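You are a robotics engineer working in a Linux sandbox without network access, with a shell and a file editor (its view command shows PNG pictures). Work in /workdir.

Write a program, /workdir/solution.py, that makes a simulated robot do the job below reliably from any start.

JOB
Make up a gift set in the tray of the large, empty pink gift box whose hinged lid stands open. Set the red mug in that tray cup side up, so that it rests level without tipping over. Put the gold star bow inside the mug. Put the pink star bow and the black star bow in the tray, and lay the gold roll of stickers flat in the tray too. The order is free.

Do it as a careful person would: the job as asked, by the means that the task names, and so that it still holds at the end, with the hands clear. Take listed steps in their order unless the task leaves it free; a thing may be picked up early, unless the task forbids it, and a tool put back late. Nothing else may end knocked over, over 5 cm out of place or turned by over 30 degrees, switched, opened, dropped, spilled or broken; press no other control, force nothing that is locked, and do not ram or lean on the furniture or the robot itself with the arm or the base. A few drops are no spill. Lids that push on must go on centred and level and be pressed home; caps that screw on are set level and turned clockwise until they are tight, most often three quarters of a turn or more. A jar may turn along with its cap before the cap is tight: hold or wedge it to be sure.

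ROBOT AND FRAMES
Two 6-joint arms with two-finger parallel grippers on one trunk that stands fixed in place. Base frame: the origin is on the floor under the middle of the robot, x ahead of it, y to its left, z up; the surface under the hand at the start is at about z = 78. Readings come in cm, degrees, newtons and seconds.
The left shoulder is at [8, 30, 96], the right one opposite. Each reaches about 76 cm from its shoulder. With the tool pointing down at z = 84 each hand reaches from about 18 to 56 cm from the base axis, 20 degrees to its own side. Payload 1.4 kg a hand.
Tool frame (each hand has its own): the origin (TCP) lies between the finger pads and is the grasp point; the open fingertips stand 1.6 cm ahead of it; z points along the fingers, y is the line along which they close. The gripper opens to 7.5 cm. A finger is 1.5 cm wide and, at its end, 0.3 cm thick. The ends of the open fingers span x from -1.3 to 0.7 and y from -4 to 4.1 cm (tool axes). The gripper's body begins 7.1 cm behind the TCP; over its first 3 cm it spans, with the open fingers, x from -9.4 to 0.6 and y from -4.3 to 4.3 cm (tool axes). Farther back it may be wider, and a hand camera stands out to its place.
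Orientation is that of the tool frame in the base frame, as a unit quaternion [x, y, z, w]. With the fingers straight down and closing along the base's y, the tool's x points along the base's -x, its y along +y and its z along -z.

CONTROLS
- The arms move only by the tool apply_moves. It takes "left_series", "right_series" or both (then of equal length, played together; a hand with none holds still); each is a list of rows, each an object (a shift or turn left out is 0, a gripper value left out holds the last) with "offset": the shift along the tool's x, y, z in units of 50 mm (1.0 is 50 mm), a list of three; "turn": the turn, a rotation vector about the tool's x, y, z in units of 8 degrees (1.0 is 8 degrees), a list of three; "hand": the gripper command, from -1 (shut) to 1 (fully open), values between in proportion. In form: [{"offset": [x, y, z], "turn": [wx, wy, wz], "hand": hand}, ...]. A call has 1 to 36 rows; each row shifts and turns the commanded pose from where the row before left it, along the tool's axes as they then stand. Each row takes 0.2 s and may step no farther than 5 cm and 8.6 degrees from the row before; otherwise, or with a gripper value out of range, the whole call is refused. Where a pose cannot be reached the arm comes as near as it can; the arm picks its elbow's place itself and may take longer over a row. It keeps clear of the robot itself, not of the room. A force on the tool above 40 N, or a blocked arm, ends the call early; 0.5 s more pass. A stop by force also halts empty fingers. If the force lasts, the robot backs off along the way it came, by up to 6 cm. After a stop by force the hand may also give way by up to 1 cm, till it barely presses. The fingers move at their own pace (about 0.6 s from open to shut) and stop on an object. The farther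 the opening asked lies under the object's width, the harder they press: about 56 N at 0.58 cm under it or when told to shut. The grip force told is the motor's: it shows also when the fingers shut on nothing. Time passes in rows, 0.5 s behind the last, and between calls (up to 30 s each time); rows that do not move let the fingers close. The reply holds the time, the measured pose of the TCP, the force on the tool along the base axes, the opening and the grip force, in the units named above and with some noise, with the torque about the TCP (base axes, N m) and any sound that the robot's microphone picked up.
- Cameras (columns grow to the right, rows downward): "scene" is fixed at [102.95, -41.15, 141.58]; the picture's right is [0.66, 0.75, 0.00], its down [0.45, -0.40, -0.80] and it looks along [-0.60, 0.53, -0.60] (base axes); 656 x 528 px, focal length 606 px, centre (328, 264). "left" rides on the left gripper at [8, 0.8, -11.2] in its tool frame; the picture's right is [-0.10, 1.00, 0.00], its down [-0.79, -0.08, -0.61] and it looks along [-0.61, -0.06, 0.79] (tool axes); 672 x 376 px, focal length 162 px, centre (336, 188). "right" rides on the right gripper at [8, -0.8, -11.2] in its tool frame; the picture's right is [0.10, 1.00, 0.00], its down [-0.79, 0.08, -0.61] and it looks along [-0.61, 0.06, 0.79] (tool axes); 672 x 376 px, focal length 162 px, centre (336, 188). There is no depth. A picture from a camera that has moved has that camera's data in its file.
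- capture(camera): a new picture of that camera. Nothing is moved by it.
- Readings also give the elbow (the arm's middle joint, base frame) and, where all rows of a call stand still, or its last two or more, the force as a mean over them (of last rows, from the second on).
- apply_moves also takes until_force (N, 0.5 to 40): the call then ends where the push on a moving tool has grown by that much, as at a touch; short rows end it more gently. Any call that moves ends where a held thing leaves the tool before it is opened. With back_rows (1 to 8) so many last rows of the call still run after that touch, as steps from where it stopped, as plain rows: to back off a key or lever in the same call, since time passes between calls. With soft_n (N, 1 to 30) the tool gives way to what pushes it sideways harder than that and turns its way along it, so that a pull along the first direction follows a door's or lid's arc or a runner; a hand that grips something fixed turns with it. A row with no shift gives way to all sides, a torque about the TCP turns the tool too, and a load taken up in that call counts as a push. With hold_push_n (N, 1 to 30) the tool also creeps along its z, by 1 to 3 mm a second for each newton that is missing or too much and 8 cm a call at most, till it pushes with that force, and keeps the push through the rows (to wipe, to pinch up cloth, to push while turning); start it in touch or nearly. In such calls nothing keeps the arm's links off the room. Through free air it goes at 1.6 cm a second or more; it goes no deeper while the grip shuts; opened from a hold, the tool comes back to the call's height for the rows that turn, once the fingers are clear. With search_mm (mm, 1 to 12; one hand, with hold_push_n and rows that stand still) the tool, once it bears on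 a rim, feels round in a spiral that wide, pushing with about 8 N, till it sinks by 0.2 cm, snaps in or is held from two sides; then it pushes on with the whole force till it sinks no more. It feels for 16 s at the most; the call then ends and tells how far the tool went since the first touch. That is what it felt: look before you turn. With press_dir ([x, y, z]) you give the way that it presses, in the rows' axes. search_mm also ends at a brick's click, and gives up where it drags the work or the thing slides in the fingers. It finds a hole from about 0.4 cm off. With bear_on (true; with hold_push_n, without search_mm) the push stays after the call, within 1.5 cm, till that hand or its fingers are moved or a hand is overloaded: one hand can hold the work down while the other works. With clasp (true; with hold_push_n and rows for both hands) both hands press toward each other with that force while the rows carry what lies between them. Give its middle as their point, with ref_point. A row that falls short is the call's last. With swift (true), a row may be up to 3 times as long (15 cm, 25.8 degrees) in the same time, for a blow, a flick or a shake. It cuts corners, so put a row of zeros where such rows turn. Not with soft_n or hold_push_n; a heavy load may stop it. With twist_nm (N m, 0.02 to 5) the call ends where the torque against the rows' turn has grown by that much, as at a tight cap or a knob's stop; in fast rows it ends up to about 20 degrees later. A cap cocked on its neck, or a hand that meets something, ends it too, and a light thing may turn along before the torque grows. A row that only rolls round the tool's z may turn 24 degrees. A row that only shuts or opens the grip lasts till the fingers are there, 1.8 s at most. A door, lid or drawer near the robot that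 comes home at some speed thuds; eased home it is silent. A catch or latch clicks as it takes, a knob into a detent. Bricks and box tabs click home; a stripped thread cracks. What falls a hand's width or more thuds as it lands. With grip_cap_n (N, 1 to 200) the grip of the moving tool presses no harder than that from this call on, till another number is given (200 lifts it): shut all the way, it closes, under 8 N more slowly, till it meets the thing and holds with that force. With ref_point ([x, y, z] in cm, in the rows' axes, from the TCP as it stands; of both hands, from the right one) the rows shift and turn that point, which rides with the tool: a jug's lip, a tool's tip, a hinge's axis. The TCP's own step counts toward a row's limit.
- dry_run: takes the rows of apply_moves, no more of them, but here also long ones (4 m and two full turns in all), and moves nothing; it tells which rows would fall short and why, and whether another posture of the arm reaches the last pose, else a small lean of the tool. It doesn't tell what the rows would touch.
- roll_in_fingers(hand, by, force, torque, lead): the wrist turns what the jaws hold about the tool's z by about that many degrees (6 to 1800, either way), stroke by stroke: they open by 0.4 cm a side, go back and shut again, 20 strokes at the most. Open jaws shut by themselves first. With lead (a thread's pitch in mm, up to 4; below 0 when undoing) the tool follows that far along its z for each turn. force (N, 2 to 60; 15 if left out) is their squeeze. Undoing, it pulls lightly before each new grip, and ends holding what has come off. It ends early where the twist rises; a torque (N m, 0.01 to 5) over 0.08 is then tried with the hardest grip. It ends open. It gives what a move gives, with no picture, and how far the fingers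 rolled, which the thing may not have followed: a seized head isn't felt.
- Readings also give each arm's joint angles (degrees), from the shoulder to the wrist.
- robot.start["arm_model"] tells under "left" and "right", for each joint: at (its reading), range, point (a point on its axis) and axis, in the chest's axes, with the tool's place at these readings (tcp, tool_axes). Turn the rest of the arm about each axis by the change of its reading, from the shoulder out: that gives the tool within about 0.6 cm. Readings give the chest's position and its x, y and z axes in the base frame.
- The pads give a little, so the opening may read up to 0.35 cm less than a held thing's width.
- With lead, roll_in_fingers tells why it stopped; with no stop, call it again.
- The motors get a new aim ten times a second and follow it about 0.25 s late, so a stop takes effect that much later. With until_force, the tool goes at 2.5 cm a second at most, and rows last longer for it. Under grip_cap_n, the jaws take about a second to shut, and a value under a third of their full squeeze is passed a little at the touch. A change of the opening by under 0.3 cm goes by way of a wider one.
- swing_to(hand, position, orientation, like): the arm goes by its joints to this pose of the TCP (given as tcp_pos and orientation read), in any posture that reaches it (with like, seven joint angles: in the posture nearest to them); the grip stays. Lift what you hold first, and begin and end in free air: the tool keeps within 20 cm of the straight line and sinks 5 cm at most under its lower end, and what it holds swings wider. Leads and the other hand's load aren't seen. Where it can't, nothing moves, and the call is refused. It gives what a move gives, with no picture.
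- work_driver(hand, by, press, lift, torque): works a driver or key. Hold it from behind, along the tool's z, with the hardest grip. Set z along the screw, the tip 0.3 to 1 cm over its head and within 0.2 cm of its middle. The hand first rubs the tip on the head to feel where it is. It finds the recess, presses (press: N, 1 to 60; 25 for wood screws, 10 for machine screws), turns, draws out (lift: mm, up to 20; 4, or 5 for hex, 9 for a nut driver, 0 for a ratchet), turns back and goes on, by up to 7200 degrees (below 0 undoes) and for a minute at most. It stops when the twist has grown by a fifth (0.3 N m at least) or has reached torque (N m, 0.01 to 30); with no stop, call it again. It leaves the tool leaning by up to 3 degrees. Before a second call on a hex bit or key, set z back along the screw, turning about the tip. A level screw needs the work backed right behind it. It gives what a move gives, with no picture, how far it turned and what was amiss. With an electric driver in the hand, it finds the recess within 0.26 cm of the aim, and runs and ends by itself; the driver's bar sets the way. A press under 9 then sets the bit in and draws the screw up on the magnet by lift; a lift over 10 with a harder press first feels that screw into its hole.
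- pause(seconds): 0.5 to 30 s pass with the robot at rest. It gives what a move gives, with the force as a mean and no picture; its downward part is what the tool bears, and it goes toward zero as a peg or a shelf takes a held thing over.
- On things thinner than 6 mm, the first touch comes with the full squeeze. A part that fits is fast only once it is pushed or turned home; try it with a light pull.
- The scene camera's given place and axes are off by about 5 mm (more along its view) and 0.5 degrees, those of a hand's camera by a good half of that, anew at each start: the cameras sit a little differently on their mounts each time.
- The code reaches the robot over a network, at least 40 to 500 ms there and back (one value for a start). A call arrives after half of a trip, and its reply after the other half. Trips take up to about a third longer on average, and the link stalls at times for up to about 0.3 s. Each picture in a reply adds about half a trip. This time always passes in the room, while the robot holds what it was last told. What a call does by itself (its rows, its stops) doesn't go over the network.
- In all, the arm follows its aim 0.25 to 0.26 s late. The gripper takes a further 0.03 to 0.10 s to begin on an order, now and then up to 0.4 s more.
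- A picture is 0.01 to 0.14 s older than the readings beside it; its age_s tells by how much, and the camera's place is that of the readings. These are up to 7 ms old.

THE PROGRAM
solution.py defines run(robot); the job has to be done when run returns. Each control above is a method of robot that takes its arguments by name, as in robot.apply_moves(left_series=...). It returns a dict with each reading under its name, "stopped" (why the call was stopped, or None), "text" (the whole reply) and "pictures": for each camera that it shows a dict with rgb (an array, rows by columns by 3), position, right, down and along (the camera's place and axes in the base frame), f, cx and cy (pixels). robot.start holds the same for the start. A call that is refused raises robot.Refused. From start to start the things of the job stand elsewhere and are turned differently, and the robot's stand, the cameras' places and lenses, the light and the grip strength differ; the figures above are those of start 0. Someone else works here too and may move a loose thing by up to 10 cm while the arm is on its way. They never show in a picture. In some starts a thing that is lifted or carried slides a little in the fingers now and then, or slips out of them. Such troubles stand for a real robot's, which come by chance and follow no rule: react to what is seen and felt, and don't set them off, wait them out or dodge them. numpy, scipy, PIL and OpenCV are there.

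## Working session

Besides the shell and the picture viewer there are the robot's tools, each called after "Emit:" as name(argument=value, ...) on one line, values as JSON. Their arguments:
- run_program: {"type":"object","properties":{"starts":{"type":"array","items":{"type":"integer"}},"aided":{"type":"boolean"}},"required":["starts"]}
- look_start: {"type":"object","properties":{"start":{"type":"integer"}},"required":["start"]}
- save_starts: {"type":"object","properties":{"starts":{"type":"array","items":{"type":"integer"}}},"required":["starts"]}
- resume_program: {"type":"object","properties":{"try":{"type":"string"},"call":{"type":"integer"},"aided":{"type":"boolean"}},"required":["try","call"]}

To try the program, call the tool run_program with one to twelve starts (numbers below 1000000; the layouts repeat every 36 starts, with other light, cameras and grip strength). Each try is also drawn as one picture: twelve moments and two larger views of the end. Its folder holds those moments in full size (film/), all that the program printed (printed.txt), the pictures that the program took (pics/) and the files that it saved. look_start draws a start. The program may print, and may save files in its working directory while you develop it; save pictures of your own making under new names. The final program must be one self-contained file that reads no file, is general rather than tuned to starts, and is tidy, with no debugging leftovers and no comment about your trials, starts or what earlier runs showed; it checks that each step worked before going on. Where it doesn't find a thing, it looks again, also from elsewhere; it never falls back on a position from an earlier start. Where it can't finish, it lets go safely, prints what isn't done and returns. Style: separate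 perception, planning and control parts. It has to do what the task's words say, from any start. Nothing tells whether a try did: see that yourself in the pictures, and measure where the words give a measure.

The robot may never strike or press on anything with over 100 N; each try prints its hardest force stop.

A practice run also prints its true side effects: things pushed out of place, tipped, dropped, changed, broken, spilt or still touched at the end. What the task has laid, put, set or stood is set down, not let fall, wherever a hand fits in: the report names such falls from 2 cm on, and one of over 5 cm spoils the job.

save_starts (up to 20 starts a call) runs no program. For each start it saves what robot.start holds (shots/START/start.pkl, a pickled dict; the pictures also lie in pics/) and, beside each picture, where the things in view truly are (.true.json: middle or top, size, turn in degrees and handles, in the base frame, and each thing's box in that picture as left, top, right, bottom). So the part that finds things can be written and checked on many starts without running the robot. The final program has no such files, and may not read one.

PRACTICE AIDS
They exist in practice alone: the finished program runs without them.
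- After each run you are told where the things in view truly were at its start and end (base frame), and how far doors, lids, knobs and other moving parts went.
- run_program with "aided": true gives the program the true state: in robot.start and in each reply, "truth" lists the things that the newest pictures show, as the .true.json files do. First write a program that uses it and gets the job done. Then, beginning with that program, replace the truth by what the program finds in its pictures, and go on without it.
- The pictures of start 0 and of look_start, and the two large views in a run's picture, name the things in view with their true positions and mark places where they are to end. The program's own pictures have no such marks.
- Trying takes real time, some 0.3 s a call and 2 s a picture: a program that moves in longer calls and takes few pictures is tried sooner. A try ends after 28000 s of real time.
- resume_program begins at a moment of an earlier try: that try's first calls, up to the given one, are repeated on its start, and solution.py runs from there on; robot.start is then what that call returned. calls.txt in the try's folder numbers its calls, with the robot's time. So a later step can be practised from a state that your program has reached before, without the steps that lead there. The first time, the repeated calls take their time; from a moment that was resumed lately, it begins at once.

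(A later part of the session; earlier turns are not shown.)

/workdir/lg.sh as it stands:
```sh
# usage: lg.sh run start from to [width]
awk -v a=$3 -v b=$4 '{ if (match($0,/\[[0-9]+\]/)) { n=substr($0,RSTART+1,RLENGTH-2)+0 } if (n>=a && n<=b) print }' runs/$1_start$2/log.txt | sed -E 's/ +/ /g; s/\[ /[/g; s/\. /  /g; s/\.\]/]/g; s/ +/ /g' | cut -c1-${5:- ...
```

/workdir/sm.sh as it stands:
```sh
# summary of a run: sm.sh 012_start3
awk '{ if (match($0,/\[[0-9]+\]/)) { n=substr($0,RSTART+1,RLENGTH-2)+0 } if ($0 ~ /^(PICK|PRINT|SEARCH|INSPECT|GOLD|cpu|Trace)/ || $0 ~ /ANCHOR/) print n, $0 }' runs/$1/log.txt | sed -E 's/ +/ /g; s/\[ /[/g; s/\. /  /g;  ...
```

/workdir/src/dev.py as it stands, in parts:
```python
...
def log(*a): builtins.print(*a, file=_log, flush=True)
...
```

Emit:
run_program(starts=[633,700,727,758,790,823], aided=true)

```text
start 633: the program ran to its end; ended at 332 s after 203 calls; force stops 0; side effects: none; picture: runs/046_start633/film.png
truly, at the start (base frame, cm): mug middle [65.6, 19.9, 82.7], turned -158.0 degrees; pink large magnetic gift box tray top [77.0, -14.0, 78.2], turned -92.0 degrees; star bow middle [49.4, 38.6, 78.9], turned 42.0 degrees; star bow middle [54.1, 10.6, 78.9], turned -24.0 degrees; star bow middle [34.8, 11.6, 78.9], turned -61.0 degrees; seal sticker roll middle [45.1, -23.3, 79.5], turned -67.0 degrees; cord offcut middle [46.9, -32.0, 78.2]; black rag middle [47.4, -8.0, 78.2]; ribbon spool middle [68.0, 54.0, 79.4], turned -164.0 degrees; large magnetic gift box middle [77.0, -14.0, 81.5], turned -92.0 degrees
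truly, at the end (base frame, cm): mug middle [73.0, -4.1, 83.0], turned 149.0 degrees; pink large magnetic gift box tray top [77.0, -14.0, 78.2], turned -92.0 degrees; star bow middle [72.7, -20.4, 79.2], turned -59.0 degrees; star bow middle [73.8, -26.4, 79.2], turned -130.0 degrees; seal sticker roll middle [74.8, -13.8, 79.8], turned -82.0 degrees; cord offcut middle [46.9, -32.0, 78.2]; ribbon spool middle [68.0, 54.0, 79.4], turned -164.0 degrees; sliding gift box middle [66.0, 70.0, 80.2], turned -180.0 degrees
truly, parts that move: pink magnetic gift box ribbon tab turns from -150 (shut) to 150 (open) degrees: 0 at the start, 0 to 0 on the way, 0 at the end; pink sliding gift box ribbon tab turns from -150 (shut) to 150 (open) degrees: -0 at the start, -0 to -0 on the way, -0 at the end; gold magnetic gift box ribbon tab turns from -150 (shut) to 150 (open) degrees: 0 at the start, 0 to 0 on the way, 0 at the end; gold magnetic gift box lid turns from 0 (shut) to 125 (open) degrees: -0 at the start, -0 to -0 on the way, -0 at the end; pink sliding gift box drawer slides from 0 (shut) to 100 (open) mm: -0 at the start, -0 to -0 on the way, -0 at the end; pink large magnetic gift box lid turns from 0 (shut) to 125 (open) degrees: 125 at the start, 125 to 125 on the way, 125 at the end; pink large magnetic gift box ribbon tab turns from -150 (shut) to 150 (open) degrees: -124.6 at the start, -124.6 to -124.6 on the way, -124.6 at the end
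Setback: injected drop
The gift set is made up.

start 700: the program ran to its end; ended at 434 s after 252 calls; force stops 0; side effects: none; picture: runs/046_start700/film.png
truly, at the start (base frame, cm): mug middle [59.2, 18.4, 82.7], turned 172.0 degrees; pink large magnetic gift box tray top [72.0, -9.0, 78.2], turned -92.0 degrees; star bow middle [47.7, 16.1, 78.9], turned 152.0 degrees; star bow middle [37.2, 15.5, 78.9], turned -105.0 degrees; star bow middle [29.3, 35.2, 78.9], turned -5.0 degrees; seal sticker roll middle [38.6, -22.1, 79.5], turned -91.0 degrees; cord offcut middle [41.9, -27.0, 78.2]; black rag middle [42.4, -3.0, 78.2]; ribbon spool middle [63.0, 59.0, 79.4], turned -164.0 degrees; large magnetic gift box middle [72.0, -9.0, 81.5], turned -92.0 degrees; gold magnetic gift box ribbon tab middle [80.8, 25.0, 79.3], turned to 0.0 degrees (shut -150.0, open 150.0)
truly, at the end (base frame, cm): mug middle [67.0, 0.8, 83.0], turned -136.0 degrees; pink large magnetic gift box tray top [72.0, -9.0, 78.2], turned -92.0 degrees; star bow middle [68.5, 1.3, 79.9], turned -132.0 degrees; star bow middle [64.7, -13.9, 79.2], turned -162.0 degrees; star bow middle [68.9, -20.0, 79.2], turned -158.0 degrees; seal sticker roll middle [68.0, -7.2, 79.8], turned -103.0 degrees; ribbon spool middle [63.0, 59.0, 79.4], turned -164.0 degrees; cord offcut middle [41.9, -27.0, 78.2]; sliding gift box middle [61.0, 75.0, 80.2], turned -180.0 degrees
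truly, parts that move: gold magnetic gift box ribbon tab turns from -150 (shut) to 150 (open) degrees: 0 at the start, 0 to 0 on the way, 0 at the end; gold magnetic gift box lid turns from 0 (shut) to 125 (open) degrees: -0 at the start, -0 to -0 on the way, -0 at the end; pink sliding gift box ribbon tab turns from -150 (shut) to 150 (open) degrees: -0 at the start, -0 to -0 on the way, -0 at the end; pink large magnetic gift box lid turns from 0 (shut) to 125 (open) degrees: 125 at the start, 125 to 125 on the way, 125 at the end; pink sliding gift box drawer slides from 0 (shut) to 100 (open) mm: -0 at the start, -0 to -0 on the way, -0 at the end; pink large magnetic gift box ribbon tab turns from -150 (shut) to 150 (open) degrees: -124.6 at the start, -124.6 to -124.6 on the way, -124.6 at the end
Setback: the pink star bow is not where it was
Setback: injected drop
The gift set is made up.

start 727: the program ran to its end; ended at 390 s after 225 calls; force stops 0; side effects: mug tipped; mug was dropped, not set down; picture: runs/046_start727/film.png
truly, at the start (base frame, cm): mug middle [61.1, 20.3, 82.7], turned -104.0 degrees; pink large magnetic gift box tray top [72.0, -9.0, 78.2], turned -92.0 degrees; star bow middle [49.9, 38.1, 78.9], turned -76.0 degrees; star bow middle [44.2, 27.1, 78.9], turned 60.0 degrees; star bow middle [33.2, 15.2, 78.9], turned 108.0 degrees; seal sticker roll middle [51.6, -17.6, 79.5], turned 124.0 degrees; cord offcut middle [41.9, -27.0, 78.2]; black rag middle [42.4, -3.0, 78.2]; ribbon spool middle [63.0, 59.0, 79.4], turned -164.0 degrees; large magnetic gift box middle [72.0, -9.0, 81.5], turned -92.0 degrees; gold magnetic gift box ribbon tab middle [80.8, 25.0, 79.3], turned to 0.0 degrees (shut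 -150.0, open 150.0)
truly, at the end (base frame, cm): mug middle [62.5, 21.2, 81.1], turned -153.0 degrees; pink large magnetic gift box tray top [72.0, -9.0, 78.2], turned -92.0 degrees; star bow middle [69.9, -6.9, 79.2], turned -30.0 degrees; star bow middle [64.5, -12.4, 79.2], turned 47.0 degrees; seal sticker roll middle [69.3, -19.1, 79.8], turned 119.0 degrees; cord offcut middle [41.9, -27.0, 78.2]; ribbon spool middle [63.0, 59.0, 79.4], turned -164.0 degrees
truly, parts that move: gold magnetic gift box ribbon tab turns from -150 (shut) to 150 (open) degrees: 0 at the start, 0 to 0 on the way, 0 at the end; gold magnetic gift box lid turns from 0 (shut) to 125 (open) degrees: -0 at the start, -0 to -0 on the way, -0 at the end; pink magnetic gift box ribbon tab turns from -150 (shut) to 150 (open) degrees: 0 at the start, 0 to 0 on the way, 0 at the end; pink sliding gift box drawer slides from 0 (shut) to 100 (open) mm: -0 at the start, -0 to -0 on the way, -0 at the end; pink sliding gift box ribbon tab turns from -150 (shut) to 150 (open) degrees: -0 at the start, -0 to -0 on the way, -0 at the end; pink large magnetic gift box lid turns from 0 (shut) to 125 (open) degrees: 125 at the start, 125 to 125 on the way, 125 at the end; pink large magnetic gift box ribbon tab turns from -150 (shut) to 150 (open) degrees: -124.6 at the start, -124.6 to -124.6 on the way, -124.6 at the end
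Setback: injected drop
Not done: red mug

start 758: the program ran to its end; ended at 327 s after 196 calls; force stops 0; side effects: none; picture: runs/046_start758/film.png
truly, at the start (base frame, cm): mug middle [66.1, 28.6, 82.7], turned 127.0 degrees; pink large magnetic gift box tray top [72.0, -9.0, 78.2], turned -92.0 degrees; star bow middle [45.2, 24.7, 78.9], turned 160.0 degrees; star bow middle [49.3, 12.4, 78.9], turned -139.0 degrees; star bow middle [28.4, 20.2, 78.9], turned 148.0 degrees; seal sticker roll middle [52.7, -21.2, 79.5], turned -61.0 degrees; cord offcut middle [41.9, -27.0, 78.2]; black rag middle [42.4, -3.0, 78.2]; ribbon spool middle [63.0, 59.0, 79.4], turned -164.0 degrees; large magnetic gift box middle [72.0, -9.0, 81.5], turned -92.0 degrees; gold magnetic gift box ribbon tab middle [80.8, 25.0, 79.3], turned to 0.0 degrees (shut -150.0, open 150.0)
truly, at the end (base frame, cm): mug middle [65.9, 0.4, 83.0], turned 139.0 degrees; pink large magnetic gift box tray top [72.0, -9.0, 78.2], turned -92.0 degrees; star bow middle [68.2, -19.6, 79.2], turned 166.0 degrees; star bow middle [68.1, -11.2, 79.2], turned 79.0 degrees; seal sticker roll middle [76.6, -17.5, 79.8], turned -43.0 degrees; cord offcut middle [41.9, -27.0, 78.2]; ribbon spool middle [63.0, 59.0, 79.4], turned -164.0 degrees; sliding gift box middle [61.0, 75.0, 80.2], turned -180.0 degrees
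truly, parts that move: gold magnetic gift box ribbon tab turns from -150 (shut) to 150 (open) degrees: 0 at the start, 0 to 0 on the way, 0 at the end; gold magnetic gift box lid turns from 0 (shut) to 125 (open) degrees: -0 at the start, -0 to -0 on the way, -0 at the end; pink sliding gift box ribbon tab turns from -150 (shut) to 150 (open) degrees: -0 at the start, -0 to -0 on the way, -0 at the end; pink sliding gift box drawer slides from 0 (shut) to 100 (open) mm: -0 at the start, -0 to -0 on the way, -0 at the end; pink large magnetic gift box lid turns from 0 (shut) to 125 (open) degrees: 125 at the start, 125 to 125 on the way, 125 at the end; pink large magnetic gift box ribbon tab turns from -150 (shut) to 150 (open) degrees: -124.6 at the start, -124.9 to -124.6 on the way, -124.9 at the end; pink magnetic gift box ribbon tab turns from -150 (shut) to 150 (open) degrees: 0 at the start, 0 to 0 on the way, 0 at the end
Setback: injected drop
The gift set is made up.

start 790: the program ran to its end; ended at 583 s after 316 calls; force stops 0; side effects: none; picture: runs/046_start790/film.png
truly, at the start (base frame, cm): mug middle [65.9, 8.3, 82.7], turned 75.0 degrees; pink large magnetic gift box tray top [67.0, -19.0, 78.2], turned -92.0 degrees; star bow middle [39.2, 26.3, 78.9], turned -105.0 degrees; star bow middle [29.1, 11.9, 78.9], turned -103.0 degrees; star bow middle [29.0, 20.8, 78.9], turned -172.0 degrees; seal sticker roll middle [34.3, -27.4, 79.5], turned -105.0 degrees; cord offcut middle [36.9, -37.0, 78.2]; black rag middle [37.4, -13.0, 78.2]; ribbon spool middle [58.0, 49.0, 79.4], turned -164.0 degrees; large magnetic gift box middle [67.0, -19.0, 81.5], turned -92.0 degrees; sliding gift box middle [56.0, 65.0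, 80.2], turned -180.0 degrees; gold magnetic gift box ribbon tab middle [75.8, 15.0, 79.3], turned to 0.0 degrees (shut -150.0, open 150.0); pink sliding gift box ribbon tab middle [78.4, 39.0, 80.3], turned to -0.0 degrees (shut -150.0, open 150.0); gold magnetic gift box lid middle [80.8, 15.0, 82.9], turned to -0.0 degrees (shut 0.0, open 125.0); pink magnetic gift box ribbon tab middle [68.3, 63.0, 79.6], turned to 0.0 degrees (shut -150.0, open 150.0)
truly, at the end (base frame, cm): mug middle [63.5, -8.4, 83.0], turned -167.0 degrees; star bow middle [70.7, -24.2, 79.2], turned -138.0 degrees; star bow middle [63.5, -28.1, 79.2], turned 124.0 degrees; seal sticker roll middle [61.3, -18.7, 79.8], turned -117.0 degrees; cord offcut middle [36.9, -37.0, 78.2]
truly, parts that move: gold magnetic gift box ribbon tab turns from -150 (shut) to 150 (open) degrees: 0 at the start, -0.9 to 0 on the way, -0.9 at the end; pink sliding gift box ribbon tab turns from -150 (shut) to 150 (open) degrees: -0 at the start, -0 to -0 on the way, -0 at the end; gold magnetic gift box lid turns from 0 (shut) to 125 (open) degrees: -0 at the start, -0 to -0 on the way, -0 at the end; pink magnetic gift box ribbon tab turns from -150 (shut) to 150 (open) degrees: 0 at the start, 0 to 0 on the way, 0 at the end; pink large magnetic gift box lid turns from 0 (shut) to 125 (open) degrees: 125 at the start, 125 to 125 on the way, 125 at the end; pink sliding gift box drawer slides from 0 (shut) to 100 (open) mm: -0 at the start, -0 to -0 on the way, -0 at the end; pink large magnetic gift box ribbon tab turns from -150 (shut) to 150 (open) degrees: -124.6 at the start, -124.6 to -124.6 on the way, -124.6 at the end; pink magnetic gift box lid turns from 0 (shut) to 125 (open) degrees: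 -0 at the start, -0 to -0 on the way, -0 at the end
Setback: injected drop
Setback: the fingers did not get the red mug
Setback: the fingers did not get the red mug
Setback: the fingers did not get the red mug
The gift set is made up.

start 823: the program ran to its end; ended at 392 s after 238 calls; force stops 0; side effects: none; picture: runs/046_start823/film.png
truly, at the start (base frame, cm): mug middle [53.6, 28.3, 82.7], turned -154.0 degrees; pink large magnetic gift box tray top [62.0, -9.0, 78.2], turned -92.0 degrees; star bow middle [42.1, 16.9, 78.9], turned -80.0 degrees; star bow middle [32.3, 13.2, 78.9], turned 169.0 degrees; star bow middle [23.5, 32.7, 78.9], turned 174.0 degrees; seal sticker roll middle [29.0, -21.7, 79.5], turned 83.0 degrees; cord offcut middle [31.9, -27.0, 78.2]; ribbon spool middle [53.0, 59.0, 79.4], turned -164.0 degrees; sliding gift box middle [51.0, 75.0, 80.2], turned -180.0 degrees; black rag middle [32.4, -3.0, 78.2]; large magnetic gift box middle [62.0, -9.0, 81.5], turned -92.0 degrees; smoothing block middle [51.0, 92.0, 79.1], turned -100.0 degrees; pink magnetic gift box lid middle [69.6, 73.0, 83.9], turned to -0.0 degrees (shut 0.0, open 125.0)
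truly, at the end (base frame, cm): mug middle [57.2, -7.1, 83.0], turned 39.0 degrees; pink large magnetic gift box tray top [62.0, -9.0, 78.2], turned -92.0 degrees; star bow middle [59.3, -18.1, 79.2], turned 123.0 degrees; star bow middle [57.8, 0.5, 79.2], turned -168.0 degrees; seal sticker roll middle [65.5, -12.3, 79.8], turned 39.0 degrees; cord offcut middle [31.9, -27.0, 78.2]
truly, parts that move: pink magnetic gift box lid turns from 0 (shut) to 125 (open) degrees: -0 at the start, -0 to -0 on the way, -0 at the end; gold magnetic gift box ribbon tab turns from -150 (shut) to 150 (open) degrees: 0 at the start, 0 to 0 on the way, 0 at the end; gold magnetic gift box lid turns from 0 (shut) to 125 (open) degrees: -0 at the start, -0 to -0 on the way, -0 at the end; pink sliding gift box ribbon tab turns from -150 (shut) to 150 (open) degrees: -0 at the start, -0 to -0 on the way, -0 at the end; pink sliding gift box drawer slides from 0 (shut) to 100 (open) mm: -0 at the start, -0 to -0 on the way, -0 at the end; pink large magnetic gift box lid turns from 0 (shut) to 125 (open) degrees: 125 at the start, 125 to 125 on the way, 125 at the end; pink large magnetic gift box ribbon tab turns from -150 (shut) to 150 (open) degrees: -124.6 at the start, -124.6 to -124.6 on the way, -124.6 at the end
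Setback: injected drop
The gift set is made up.
```

```bash
cd /workdir && cat > fl.sh <<'E'
# fallen-mug summary: fl.sh 046_start700
awk '/INJECT|slipped out|left the tool/{f=1} f' runs/$1/log.txt | awk '/^(PICK|PRINT|GOLD|SEARCH|Trace)/{print; next} /^LOOK/{l=$0; sub(/twist.*\|/,"|",l); m=""; if (match(l,/FALLEN.*/)) m=substr(l,RSTART); else if (match(l,/red mu\[[^]]*\]/)) m=substr(l,RSTART,RLENGTH); split(l,a," "); pend=a[2]" "a[3]" "a[4]" "m; next} /truth/{t=""; if (match($0,/mug\[[^]]*\](tilt[0-9]+ yaw[-0-9.]+)?/)) t=substr($0,RSTART,RLENGTH); print "   ",pend,"|",t}' | sed -E 's/ +/ /g; s/\[ /[/g; s/\. /  /g; s/\.\]/]/g; s/ +/ /g' | cut -c1-140 | head -${2:-60}
E
chmod +x fl.sh; for s in 633:3 700:18 727:8 758:3 790:60 823:18; do echo "== $s"; ./fl.sh 046_start${s%:*} ${s#*:}; done
```

```text
== 633:3
PRINT INJECT [49.78 16.88 92.36]
PRINT Setback: injected drop
 [157] scene None red mu[53.7 18.6] | mug[54.2 18.4 82.7]
== 700:18
PRINT INJECT [61.86 21.95 93.35]
PRINT Setback: injected drop
 [189] scene None FALLEN [48.6 10.4 81.9] -149 [0 5 10 110 115 120 125 130 135 140 145 150 155 160 165 170 175 180 -175 -70 -65 -60 -55 -50 
 [192] left True FALLEN [48.9 10.4 81.6] -146 [-70 -65 -60 -55 -50 -40] | mug[49.1 10.3 81.1]tilt89 yaw121.0
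PICK righting left pinch 150 tilt 45 rim 1 twist 30.0 draw 0.0 cost 0.2 tool [-105 -21 68]
PICK righting right pinch 190 tilt 50 rim -1 twist -60.0 draw 8.0 cost 3.4 tool [174 -6 -82]
 [197] left True FALLEN [48.7 10.2 81.5] -150 [-75 -70 -65 -60 -55] | mug[49.1 10.3 81.1]tilt89 yaw121.0
 [200] left True FALLEN [48.7 10.2 81.5] -150 [-75 -70 -65 -60] | mug[49.1 10.3 81.1]tilt89 yaw121.0
 [211] left True red mu[54.8 15.9] | mug[54.8 16.1 82.7]
 [212] scene None red mu[54.8 15.9] | mug[54.8 16.1 82.7]
PICK red mug left [-56 60 -0] rim 1 -> tray [66.43 2.11 78.3 ] cost 4.2
 [216] left True red mu[54.6 15.9] | mug[54.8 16.1 82.7]
 [218] left False red mu[54.6 15.9] | mug[54.8 16.1 82.7]
 [228] left True | mug[54.8 16.4 89.2]tilt1 yaw172.0
 [231] left True | mug[65.9 3.5 90.8]tilt2 yaw-138.0
 [243] left True red mu[66.8 2 ] | mug[66.9 2.3 83 ]
 [244] scene None red mu[66.8 2 ] | mug[66.9 2.3 83 ]
GOLD True 4.1
== 727:8
PRINT INJECT [62.78 26 93.16]
PRINT Setback: injected drop
 [189] scene None FALLEN [64.3 21.9 81.9] -67 [0 5 10 115 120 125 130 135 140 145 150 155 160 165 170 175 180 -175 -70 -65 -60 -55 -50 -45 -
 [192] left True FALLEN [64.3 22.3 81.9] -67 [-65 -60 -55] | mug[64.6 22.8 81.1]tilt89 yaw-153.0
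PICK righting left pinch 80 tilt -15 rim 1 twist -90.0 draw 0.0 cost inf tool [146 -72 -146]
PICK righting right pinch 80 tilt -15 rim 1 twist -90.0 draw 0.0 cost inf tool [146 -72 -146]
SEARCH [] set()
 [195] scene None FALLEN [64.3 22.3 81.9] -67 [-65 -60 -55] | mug[64.6 22.8 81.1]tilt89 yaw-153.0
== 758:3
PRINT INJECT [67.13 16.3 92.23]
PRINT Setback: injected drop
 [152] scene None red mu[72.8 14.9] | mug[73.1 13.6 82.7]
== 790:60
PRINT INJECT [64.62 3.07 93.72]
PRINT Setback: injected drop
 [166] scene None FALLEN [60 17.5 81.9] 158 [-70 -65 -60] | mug[59.9 17.3 81.1]tilt89 yaw67.0
 [169] left True FALLEN [59.7 17.7 81.7] 157 [-70 -65 -60] | mug[59.9 17.3 81.1]tilt89 yaw67.0
PICK righting left pinch 190 tilt 55 rim -1 twist -60.0 draw 0.0 cost 1.4 tool [122 -6 -82]
PICK righting right pinch 180 tilt 70 rim -1 twist -30.0 draw 8.0 cost 9.0 tool [137 -0 -90]
 [173] left True FALLEN [59.7 17.8 81.7] 155 [-70 -65 -60] | mug[59.9 17.3 81.1]tilt89 yaw67.0
 [178] left False FALLEN [60.2 17.8 81.4] 156 [-70 -65 -60] | mug[59.9 17.3 81.1]tilt89 yaw67.0
PRINT Setback: the fingers did not get the red mug
 [191] scene None FALLEN [62.6 16.9 81.9] 166 [-75 -70 -65 -60] | mug[62.7 16.8 81.1]tilt89 yaw76.0
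 [195] left False FALLEN [62.9 17.3 81.3] 165 [-70 -65 -60] | mug[62.7 16.8 81.1]tilt89 yaw76.0
PICK righting left pinch 180 tilt 55 rim 1 twist 90.0 draw 0.0 cost 2.6 tool [-160 -0 90]
PICK righting right pinch 180 tilt 75 rim -1 twist -30.0 draw 8.0 cost 19.1 tool [150 -0 -90]
 [199] left False FALLEN [63 17.5 81.5] 165 [-70 -65 -60 -50] | mug[62.7 16.8 81.1]tilt89 yaw76.0
 [202] left False FALLEN [62.8 17.3 81.5] 163 [-70 -65 -60] | mug[62.7 16.8 81.1]tilt89 yaw76.0
PRINT Setback: the fingers did not get the red mug
 [217] scene None FALLEN [64.9 16.7 81.9] 168 [-70 -65 -60] | mug[65 16.6 81.1]tilt89 yaw78.0
 [221] left True FALLEN [64.6 17 81.7] 166 [-75 -70 -65 -60] | mug[65 16.6 81.1]tilt89 yaw78.0
PICK righting left pinch 180 tilt 55 rim -1 twist -90.0 draw 0.0 cost 2.5 tool [131 0 -90]
PICK righting right pinch 180 tilt 50 rim -1 twist -90.0 draw 0.0 cost inf tool [126 0 -90]
 [225] left False FALLEN [64.6 17 81.7] 166 [-75 -70 -65] | mug[65 16.6 81.1]tilt89 yaw78.0
 [230] left False FALLEN [64.6 17 81.7] 166 [-75 -70 -65] | mug[65 16.6 81.1]tilt89 yaw78.0
PRINT Setback: the fingers did not get the red mug
 [245] scene None FALLEN [68.9 17.2 81.9] -178 [-70 -65 -60] | mug[68.9 16.9 81.1]tilt89 yaw92.0
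 [250] left True FALLEN [68.4 17.4 81.7] -178 [-70 -65 -60] | mug[68.9 16.9 81.1]tilt89 yaw92.0
PICK righting left pinch 180 tilt 55 rim 1 twist 60.0 draw 8.0 cost 3.5 tool [-143 -0 90]
PICK righting right pinch 180 tilt 55 rim -1 twist -90.0 draw 0.0 cost inf tool [147 -0 -90]
 [254] left True FALLEN [68.6 17.3 81.7] 179 [-70 -65 -60] | mug[68.9 16.9 81.1]tilt89 yaw92.0
 [256] left True FALLEN [68.9 16.6 81.8] -179 [-70 -65 -60] | mug[68.9 16.9 81.1]tilt89 yaw92.0
 [270] left True red mu[70.1 20.5] | mug[69.8 20.7 82.7]
 [271] scene None red mu[70.1 20.5] | mug[69.8 20.7 82.7]
PICK red mug left [-28 65 0] rim 1 -> tray [63.71 -8 78.3 ] cost 7.0
 [275] left False red mu[69.6 20.6] | mug[69.8 20.7 82.7]
 [277] left False red mu[69.6 20.6] | mug[69.8 20.7 82.7]
 [287] left True | mug[69.5 20.8 89 ]tilt4 yaw171.0
 [292] left True | mug[63.1 -7.2 93.1]tilt4 yaw-176.0
 [304] left True red mu[64.2 -8.1] | mug[64.7 -7.8 83 ]
 [305] scene None red mu[64.2 -8.1] | mug[64.7 -7.8 83 ]
GOLD True 4.4
 [312] right True red mu[64.2 -8.1] | mug[64.7 -7.8 83 ]
 [316] scene None red mu[64.2 -8.1] | mug[64.7 -7.8 83 ]
PRINT The gift set is made up.
== 823:18
PRINT INJECT [57.53 32.19 93.31]
PRINT Setback: injected drop
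 [161] scene None red mu[60 25.1] | mug[60.2 25.5 82.7]
PICK red mug left [15 25 0] rim 1 -> table [27 15 78] cost 2.3
 [166] left True red mu[60.4 25.4] | mug[60.2 25.5 82.7]
 [169] left True red mu[60.4 25.4] | mug[60.2 25.5 82.7]
 [180] left True | mug[60 25.5 91.7]tilt2 yaw-172.0
 [183] left True | mug[27.5 15.4 88.4]
 [192] left True red mu[26.5 15.1] | mug[26.6 15.2 82.7]
 [193] scene None red mu[26.5 15.1] | mug[26.6 15.2 82.7]
PICK red mug right [86 30 0] rim -1 -> tray [55.25 -7.77 78.3 ] cost 0.3
 [199] right False red mu[27 15.5] | mug[26.6 15.2 82.7]
 [201] right False red mu[27 15.5] | mug[26.6 15.2 82.7]
 [212] right False | mug[26.8 14.9 89.1]tilt1 yaw120.0
 [217] right True | mug[54.2 -8 91.3]tilt1 yaw40.0
 [230] right True red mu[55.2 -7.8] | mug[55 -8 83]
 [231] scene None red mu[55.2 -7.8] | mug[55 -8 83]
GOLD True 0.4
```

```bash
cd /workdir && ./lg.sh 046 790 172 188 175 | grep -v truth; echo; ./lg.sh 046 790 254 268 175 | grep -v truth; echo; ./lg.sh 046 700 197 210 175 | grep -v truth
```

```text
LOOK [173] left True twist [-4.1 2.1 -2.3] shift [-1.12 -0.83 0.27] | gold r[61.2 -19.1] pink s[69.2 -24.3] black [62.6 -28 ] h3 FALLEN [59.7 17.8 81.7] 155 [-70 -65 -60]
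 [174] t289.3 l rows 36 at [49.55 14.31 93.19] [-99 -12 7] lag [-2.72 -6.86 1.69] [-6.4 25 -100.1 149.8 -36.5 -178.1] F [-1 0 -0] w 3.19 g 0.0 
 [175] t297.1 l rows 36 at [49.83 15.62 92.79] [-118 -27 -2] lag [-2.44 -5.55 1.29] [-9.1 25.4 -94.4 150.2 -23.6 -191.6] F [-4 4 -1] w 3.19 g 0.2 
 [176] t302.5 l rows 36 at [50.6 17.81 91.46] [-171 -40 -41] lag [-1.67 -3.36 -0.04] [-12.1 17.4 -63.3 130.5 3.9 -224.3] F [6 -5 -2] w 3.19 g 0.0 ('left hand out of reach, app
 [177] t303.3 l rows 14 at [50.55 17.8 91.49] [-173 -40 -42] lag [-1.72 -3.37 6 ] [-12.3 2.5 -61 143.4 4.7 -225 ] F [3 -3 -0] w 3.19 g 0.0 ('left hand out of reach, approached
LOOK [178] left False twist [-4.1 2.1 -2.3] shift [-1.12 -0.83 0.27] | gold r[61.2 -19.1] pink s[69.2 -24.3] black [62.6 -28 ] h3 FALLEN [60.2 17.8 81.4] 156 [-70 -65 -60]
 [179] t305.7 l rows 5 at [52.15 20.85 88.04] [-170 -38 -45] lag [-0.05 -0.35 0.79] [-0.4 -1.2 0.4 0 0.1 0.4] F [-4 1 0] w 3.19 g 0.2 
 [180] t306.7 l rows 2 at [52.55 21.29 86.12] [-170 -37 -46] lag [-0.09 -0.22 0.76] [-0.3 -1.7 1.4 -0.8 0.2 -0.2] F [-6 2 1] w 3.19 g 0.0 
 [181] t307.5 l rows 1 at [52.75 21.1 85.39] [-171 -37 -46] lag [-0.05 -0.28 0.64] [-0.4 -1.3 1.1 -0.7 0.2 -0 ] F [-5 3 1] w 3.19 g 0.1 
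 settled 3 err [0.04 0.04 -0.21] rot 69.5
 [182] t308.3 l rows 14 at [52.84 21.02 85.47] [-171 -37 -47] lag [-3.53 1.48 0.29] [-7.1 11.4 -58 136.2 4.8 -225.1] F [-6 5 1] w 3.19 g 0.1 ('left hand out of reach, approach
 [183] t309.5 l rows 3 at [55.62 19.57 85.48] [-169 -40 -44] lag [-0.16 -0.06 -0.02] [-0.2 0.5 -0.9 1.6 0.1 0.1] F [-9 5 1] w 3.19 g 0.1 
 [184] t310.3 l rows 1 at [56.2 19.35 85.47] [-168 -41 -43] lag [-0.17 -0.27 0.12] [-0.4 0.1 -0.4 1.1 0.2 -0.2] F [-6 4 2] w 3.19 g 0.1 
 [185] t311.1 l rows 1 at [56.42 19.53 85.39] [-168 -41 -42] lag [-0.08 -0.28 0.22] [-0.3 0.1 -0.7 1.1 0.1 -0.3] F [-6 3 2] w 3.19 g 0.0 
 settled 3 err [-0.05 0.01 -0.21] rot 72.0
 [186] t312.2 l rows 1 at [56.47 19.52 85.21] [-168 -41 -43] lag [-0.03 -0.29 0.04] [-0.3 0.6 -1.1 1.3 0.2 -0.3] F [-5 3 1] w 0.01 g 39.9 
 [187] t313.0 l rows 1 at [56.47 19.52 85.21] [-168 -41 -43] lag [-0.03 -0.29 0.04] [-0.3 0.6 -1.1 1.3 0.2 -0.3] F [-6 3 1] w 0.01 g 40.4 
 [188] t314.0 l rows 1 at [56.59 19.55 85.08] [-168 -42 -42] lag [0.09 -0.26 -0.09] [-0.2 0.3 -0.2 -0.2 0.3 -0.6] F [0 -0 0] w 3.21 g 0.0 

LOOK [254] left True twist [-4.3 1.4 -2.1] shift [-2.51 -0.37 1.86] | gold r[61.2 -19.1] pink s[69.2 -24.3] black [62.6 -28 ] h3 FALLEN [68.6 17.3 81.7] 179 [-70 -65 -60]
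 [255] t455.0 l rows 3 at [60.39 18.1 85.68] [-146 0 90] lag [-0.05 0.01 0.26] [0 -0.5 0.3 0.1 -0.1 0.2] F [0 0 -1] w 3.18 g 0.0 
LOOK [256] left True twist [-3.9 1.7 -2.3] shift [-2.45 -0.46 1.9 ] | gold r[61.2 -19.1] pink s[69.2 -24.3] black [62.6 -28 ] h3 FALLEN [68.9 16.6 81.8] -179 [-70 -65 -60]
 [257] t456.7 l rows 1 at [60.61 17.59 85.78] [-146 -0 90] lag [0.07 0.36 0.5 ] [0.4 -0.7 0.3 -0.1 -0.1 0.3] F [-6 1 5] w 3.18 g 0.0 
 [258] t457.6 l rows 1 at [60.65 17.06 85.43] [-147 -0 90] lag [-0.01 0.26 0.3 ] [0.2 -0.5 0.5 -0.1 0 0.2] F [-4 0 4] w 3.18 g 0.0 
 [259] t458.4 l rows 1 at [60.65 17.04 85.45] [-147 -0 90] lag [-0.12 0.16 0.25] [0.1 -0.7 0.8 -0.1 0.1 0.2] F [-3 0 2] w 3.18 g 0.1 
 [260] t459.2 l rows 1 at [60.82 17.07 85.65] [-147 -1 90] lag [-0.07 0.09 0.39] [0.1 -0.8 0.6 0 0 0.2] F [-2 0 4] w 3.18 g 0.0 
 settled 4 err [-0.04 0.07 -0.12] rot 2.5
 [261] t460.6 l rows 4 at [64.56 17.28 86.12] [-145 -1 90] lag [-0.15 0.1 0.59] [0.2 -0.6 0.7 -1 -0.4 0.1] F [-7 2 5] w 3.18 g 0.2 
 [262] t461.4 l rows 1 at [64.78 17.24 85.82] [-145 -1 90] lag [-0.01 0.15 0.68] [0.2 -0.6 0.4 -0.9 -0.3 0 ] F [-6 0 5] w 3.18 g 0.0 
 settled 1 err [-0.07 -0.06 -0.29] rot 1.0
 [263] t462.7 l rows 1 at [64.72 17.23 85.37] [-145 0 90] lag [-0.07 0.14 0.23] [0.2 -0.4 0.4 -0.3 -0.2 0.3] F [-3 1 3] w 0.72 g 52.2 
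 [264] t463.6 l rows 1 at [64.72 17.23 85.37] [-145 0 90] lag [-0.07 0.14 0.23] [0.2 -0.4 0.4 -0.3 -0.2 0.3] F [-4 1 2] w 0.72 g 52.0 
 [265] t469.2 l rows 25 at [69.43 23.48 88.1 ] [-32 57 3] lag [0.58 0.01 1.19] [-0.2 -1.3 1 -2.1 0.8 0 ] F [-9 -1 1] w 0.7 g 51.8 
 [267] t471.1 l rows 1 at [69.23 23.45 87.85] [-31 56 2] lag [0.38 -0.02 0.94] [-0.1 -0.4 -0.8 -0 0.3 -0.1] F [-5 -0 1] w 2.41 g 0.0 
 [268] t472.9 l rows 6 at [69.09 23.4 89.69] [-30 55 1] lag [-0.14 -0.05 -1.34] [-0.1 1 0.5 -0.5 0.1 0.2] F [4 -1 -1] w 2.41 g 0.0 

LOOK [197] left True twist [1.2 0.5 -1 ] shift [-0.99 0.23 -0.74] | gold r[67 -6.8] pink s[63.1 -13.5] black [67.4 -19.8] h5 FALLEN [48.7 10.2 81.5] -150 [-75 -70 -65 -60 -55]
 [198] t340.0 l rows 1 at [42.2 5.1 90.92] [-108 -21 67] lag [0.06 0.25 -0.58] [0.1 0.8 -0.4 0.9 0.6 0.4] F [3 -4 -3] w 3.19 g 0.0 
 [199] t341.4 l rows 3 at [42.21 5.05 85.27] [-108 -21 68] lag [0.07 0.2 0.24] [0.1 -0.5 -0.1 0.7 0.5 0.3] F [-1 1 3] w 3.19 g 0.0 
LOOK [200] left True twist [1.1 0.5 -1.4] shift [-0.92 0.23 -0.69] | gold r[67 -6.8] pink s[63.1 -13.5] black [67.4 -19.8] h4 FALLEN [48.7 10.2 81.5] -150 [-75 -70 -65 -60]
 [201] t343.1 l rows 1 at [42.23 4.9 85.14] [-109 -21 68] lag [0.17 0.08 0.3 ] [0.2 -0.4 -0.1 0.2 0.1 0.1] F [0 -1 0] w 3.19 g 0.0 
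 settled 1 err [-0.09 -0.05 -0.11] rot 0.2
 [202] t344.7 l rows 4 at [45.85 7.23 85.16] [-109 -21 68] lag [-0.18 0.11 0.13] [-0 -0.7 0.6 0.2 -0.1 0.2] F [-2 1 3] w 3.19 g 0.1 
 [203] t345.6 l rows 1 at [46.02 7.12 85.12] [-109 -20 68] lag [-0.16 0.1 0.17] [-0 -0.7 0.5 0.2 -0.1 0.2] F [-3 0 2] w 3.19 g 0.0 
 settled 1 err [0.01 0 -0.09] rot 0.3
 [204] t346.8 l rows 1 at [46 7.11 85 ] [-109 -20 68] lag [-0.18 0.09 0.05] [-0 -0.6 0.5 0.4 -0.2 0.5] F [-2 1 4] w 0.62 g 58.7 
 [205] t347.7 l rows 1 at [46 7.11 85 ] [-109 -20 68] lag [-0.18 0.09 0.05] [-0 -0.6 0.5 0.4 -0.2 0.5] F [-3 1 3] w 0.62 g 57.9 
 [206] t352.5 l rows 20 at [57.76 18.27 87.06] [-61 46 2] lag [0.21 -0.1 0.9 ] [-0.2 -1.1 0.2 -0.3 0.3 -0.1] F [-6 -0 1] w 0.61 g 57.7 
 [208] t355.4 l rows 1 at [57.73 18.24 87.13] [-61 46 2] lag [0.18 -0.13 0.97] [-0.2 -1.2 0.2 -0.3 0.3 -0.1] F [-0 0 -0] w 2.4 g 0.1 
 [209] t356.8 l rows 4 at [57.58 18.37 89.8 ] [-60 45 0] lag [-0.15 0.13 -1.13] [0.1 1.1 0.2 -0 -0.1 -0.1] F [5 -0 -2] w 2.4 g 0.0 
 [210] t357.9 l rows 2 at [57.44 18.35 93.03] [-59 44 -1] lag [-0.14 -0.02 -0.97] [-0 0.6 0.9 -0.7 -0 0 ] F [-4 0 -3] w 2.4 g 0.1 
```

```bash
cd /workdir && ./lg.sh 046 790 166 173 260 | grep -v "truth\|LOOK"; echo; ./lg.sh 046 790 189 203 260 | grep -v "truth\|LOOK"
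```

```text
 [167] t270.1 l rows 31 at [57.3 8.78 92.41] [-123 0 25] lag [-0.02 0.13 0.41] [0.2 -0.6 0.2 0 -0.2 0.4] F [-10 5 -1] w 0.0 g 40.0 
PICK righting left pinch 190 tilt 55 rim -1 twist -60.0 draw 0.0 cost 1.4 tool [122 -6 -82]
PICK righting right pinch 180 tilt 70 rim -1 twist -30.0 draw 8.0 cost 9.0 tool [137 -0 -90]
 [170] t273.1 l rows 1 at [57.35 8.42 92.07] [-122 -0 25] lag [-0.01 0.11 0.43] [0.2 -0.6 0.2 0.1 -0.3 0.1] F [-4 2 0] w 3.19 g 0.1 
 [171] t279.8 l rows 36 at [49.71 13.26 94.3 ] [-88 -2 9] lag [-2.48 -7.64 2.8 ] [-3 24.2 -104.2 149.4 -47.7 -168.9] F [-2 1 -1] w 3.19 g 0.1 ('left hand out of reach, approached as far as the arm can', 'row 29 (row 29: joint 4 at its end (1 is at the shoulder

 [189] t316.6 l rows 18 at [55.75 18.9 85.14] [-176 -41 -51] lag [2.96 -2.24 -0.04] [-8.7 22.7 -81.4 146.6 10.4 -225.1] F [4 -4 -1] w 3.21 g 0.1 ('left hand out of reach, approached as far as the arm can', 'row 10 (row 10: joint 6 at its end (1 is at the shoul
PRINT Setback: the fingers did not get the red mug
RECOVER ['red mug'] set()
 [190] t318.0 l rows 4 at [55.64 18.96 92.55] [-177 -39 -52] lag [-0.11 0.06 -1.45] [0 1.9 -0.3 0.4 -0.1 0.1] F [-3 5 -2] w 3.21 g 0.0 
 [193] t321.2 l rows 22 at [55.32 18.69 93.83] [-174 -39 -48] lag [-6.21 11.48 1.83] [-6.7 10.5 -7 42.1 64.1 -21.2] F [4 -3 -0] w 3.21 g 0.1 ('left hand out of reach, approached as far as the arm can', 'row 1 (row 1: joint 4, 6 at its end (1 is at the shoulder
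PICK righting left pinch 180 tilt 55 rim 1 twist 90.0 draw 0.0 cost 2.6 tool [-160 -0 90]
PICK righting right pinch 180 tilt 75 rim -1 twist -30.0 draw 8.0 cost 19.1 tool [150 -0 -90]
 [196] t323.8 l rows 1 at [55.32 18.75 93.84] [-174 -39 -49] lag [0 0.06 0.01] [0.1 -0 0 0.1 0 -0.1] F [-1 1 -1] w 3.21 g 0.1 
 [197] t327.2 l rows 36 at [54.7 18.23 94.35] [-171 -38 -43] lag [-0.55 -1.9 2.85] [-37.8 12.2 -68.4 154 132.8 -29.3] F [2 -2 -2] w 3.21 g 0.1 ('left hand out of reach, approached as far as the arm can', 'row 13 (row 13: joint 4, 6 at its end (1 is at the shou
 [200] t330.1 l rows 24 at [54.51 17.95 93.72] [-168 -38 -40] lag [-0.79 -2.29 2.22] [-38 11.4 -66.7 152 130.7 -29.1] F [9 -7 -0] w 3.21 g 0.0 ('left hand out of reach, approached as far as the arm can', 'row 4 (row 4: joint 6 at its end (1 is at the shoulder)
 [201] t331.5 l rows 24 at [54.33 17.62 93.42] [-165 -38 -35] lag [-0.97 -2.62 8.23] [-38 -3.2 -60.3 157.5 127.7 -29.1] F [5 -4 0] w 3.21 g 0.1 ('left hand out of reach, approached as far as the arm can', 'row 4 (row 4: joint 6 at its end (1 is at the shoulder
 [203] t334.1 l rows 6 at [54.78 20.09 88.81] [-165 -34 -40] lag [-0 -0.2 1.03] [-0.2 -1.4 0.1 0.3 -0.3 -0.1] F [-8 6 0] w 3.21 g 0.1 
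```

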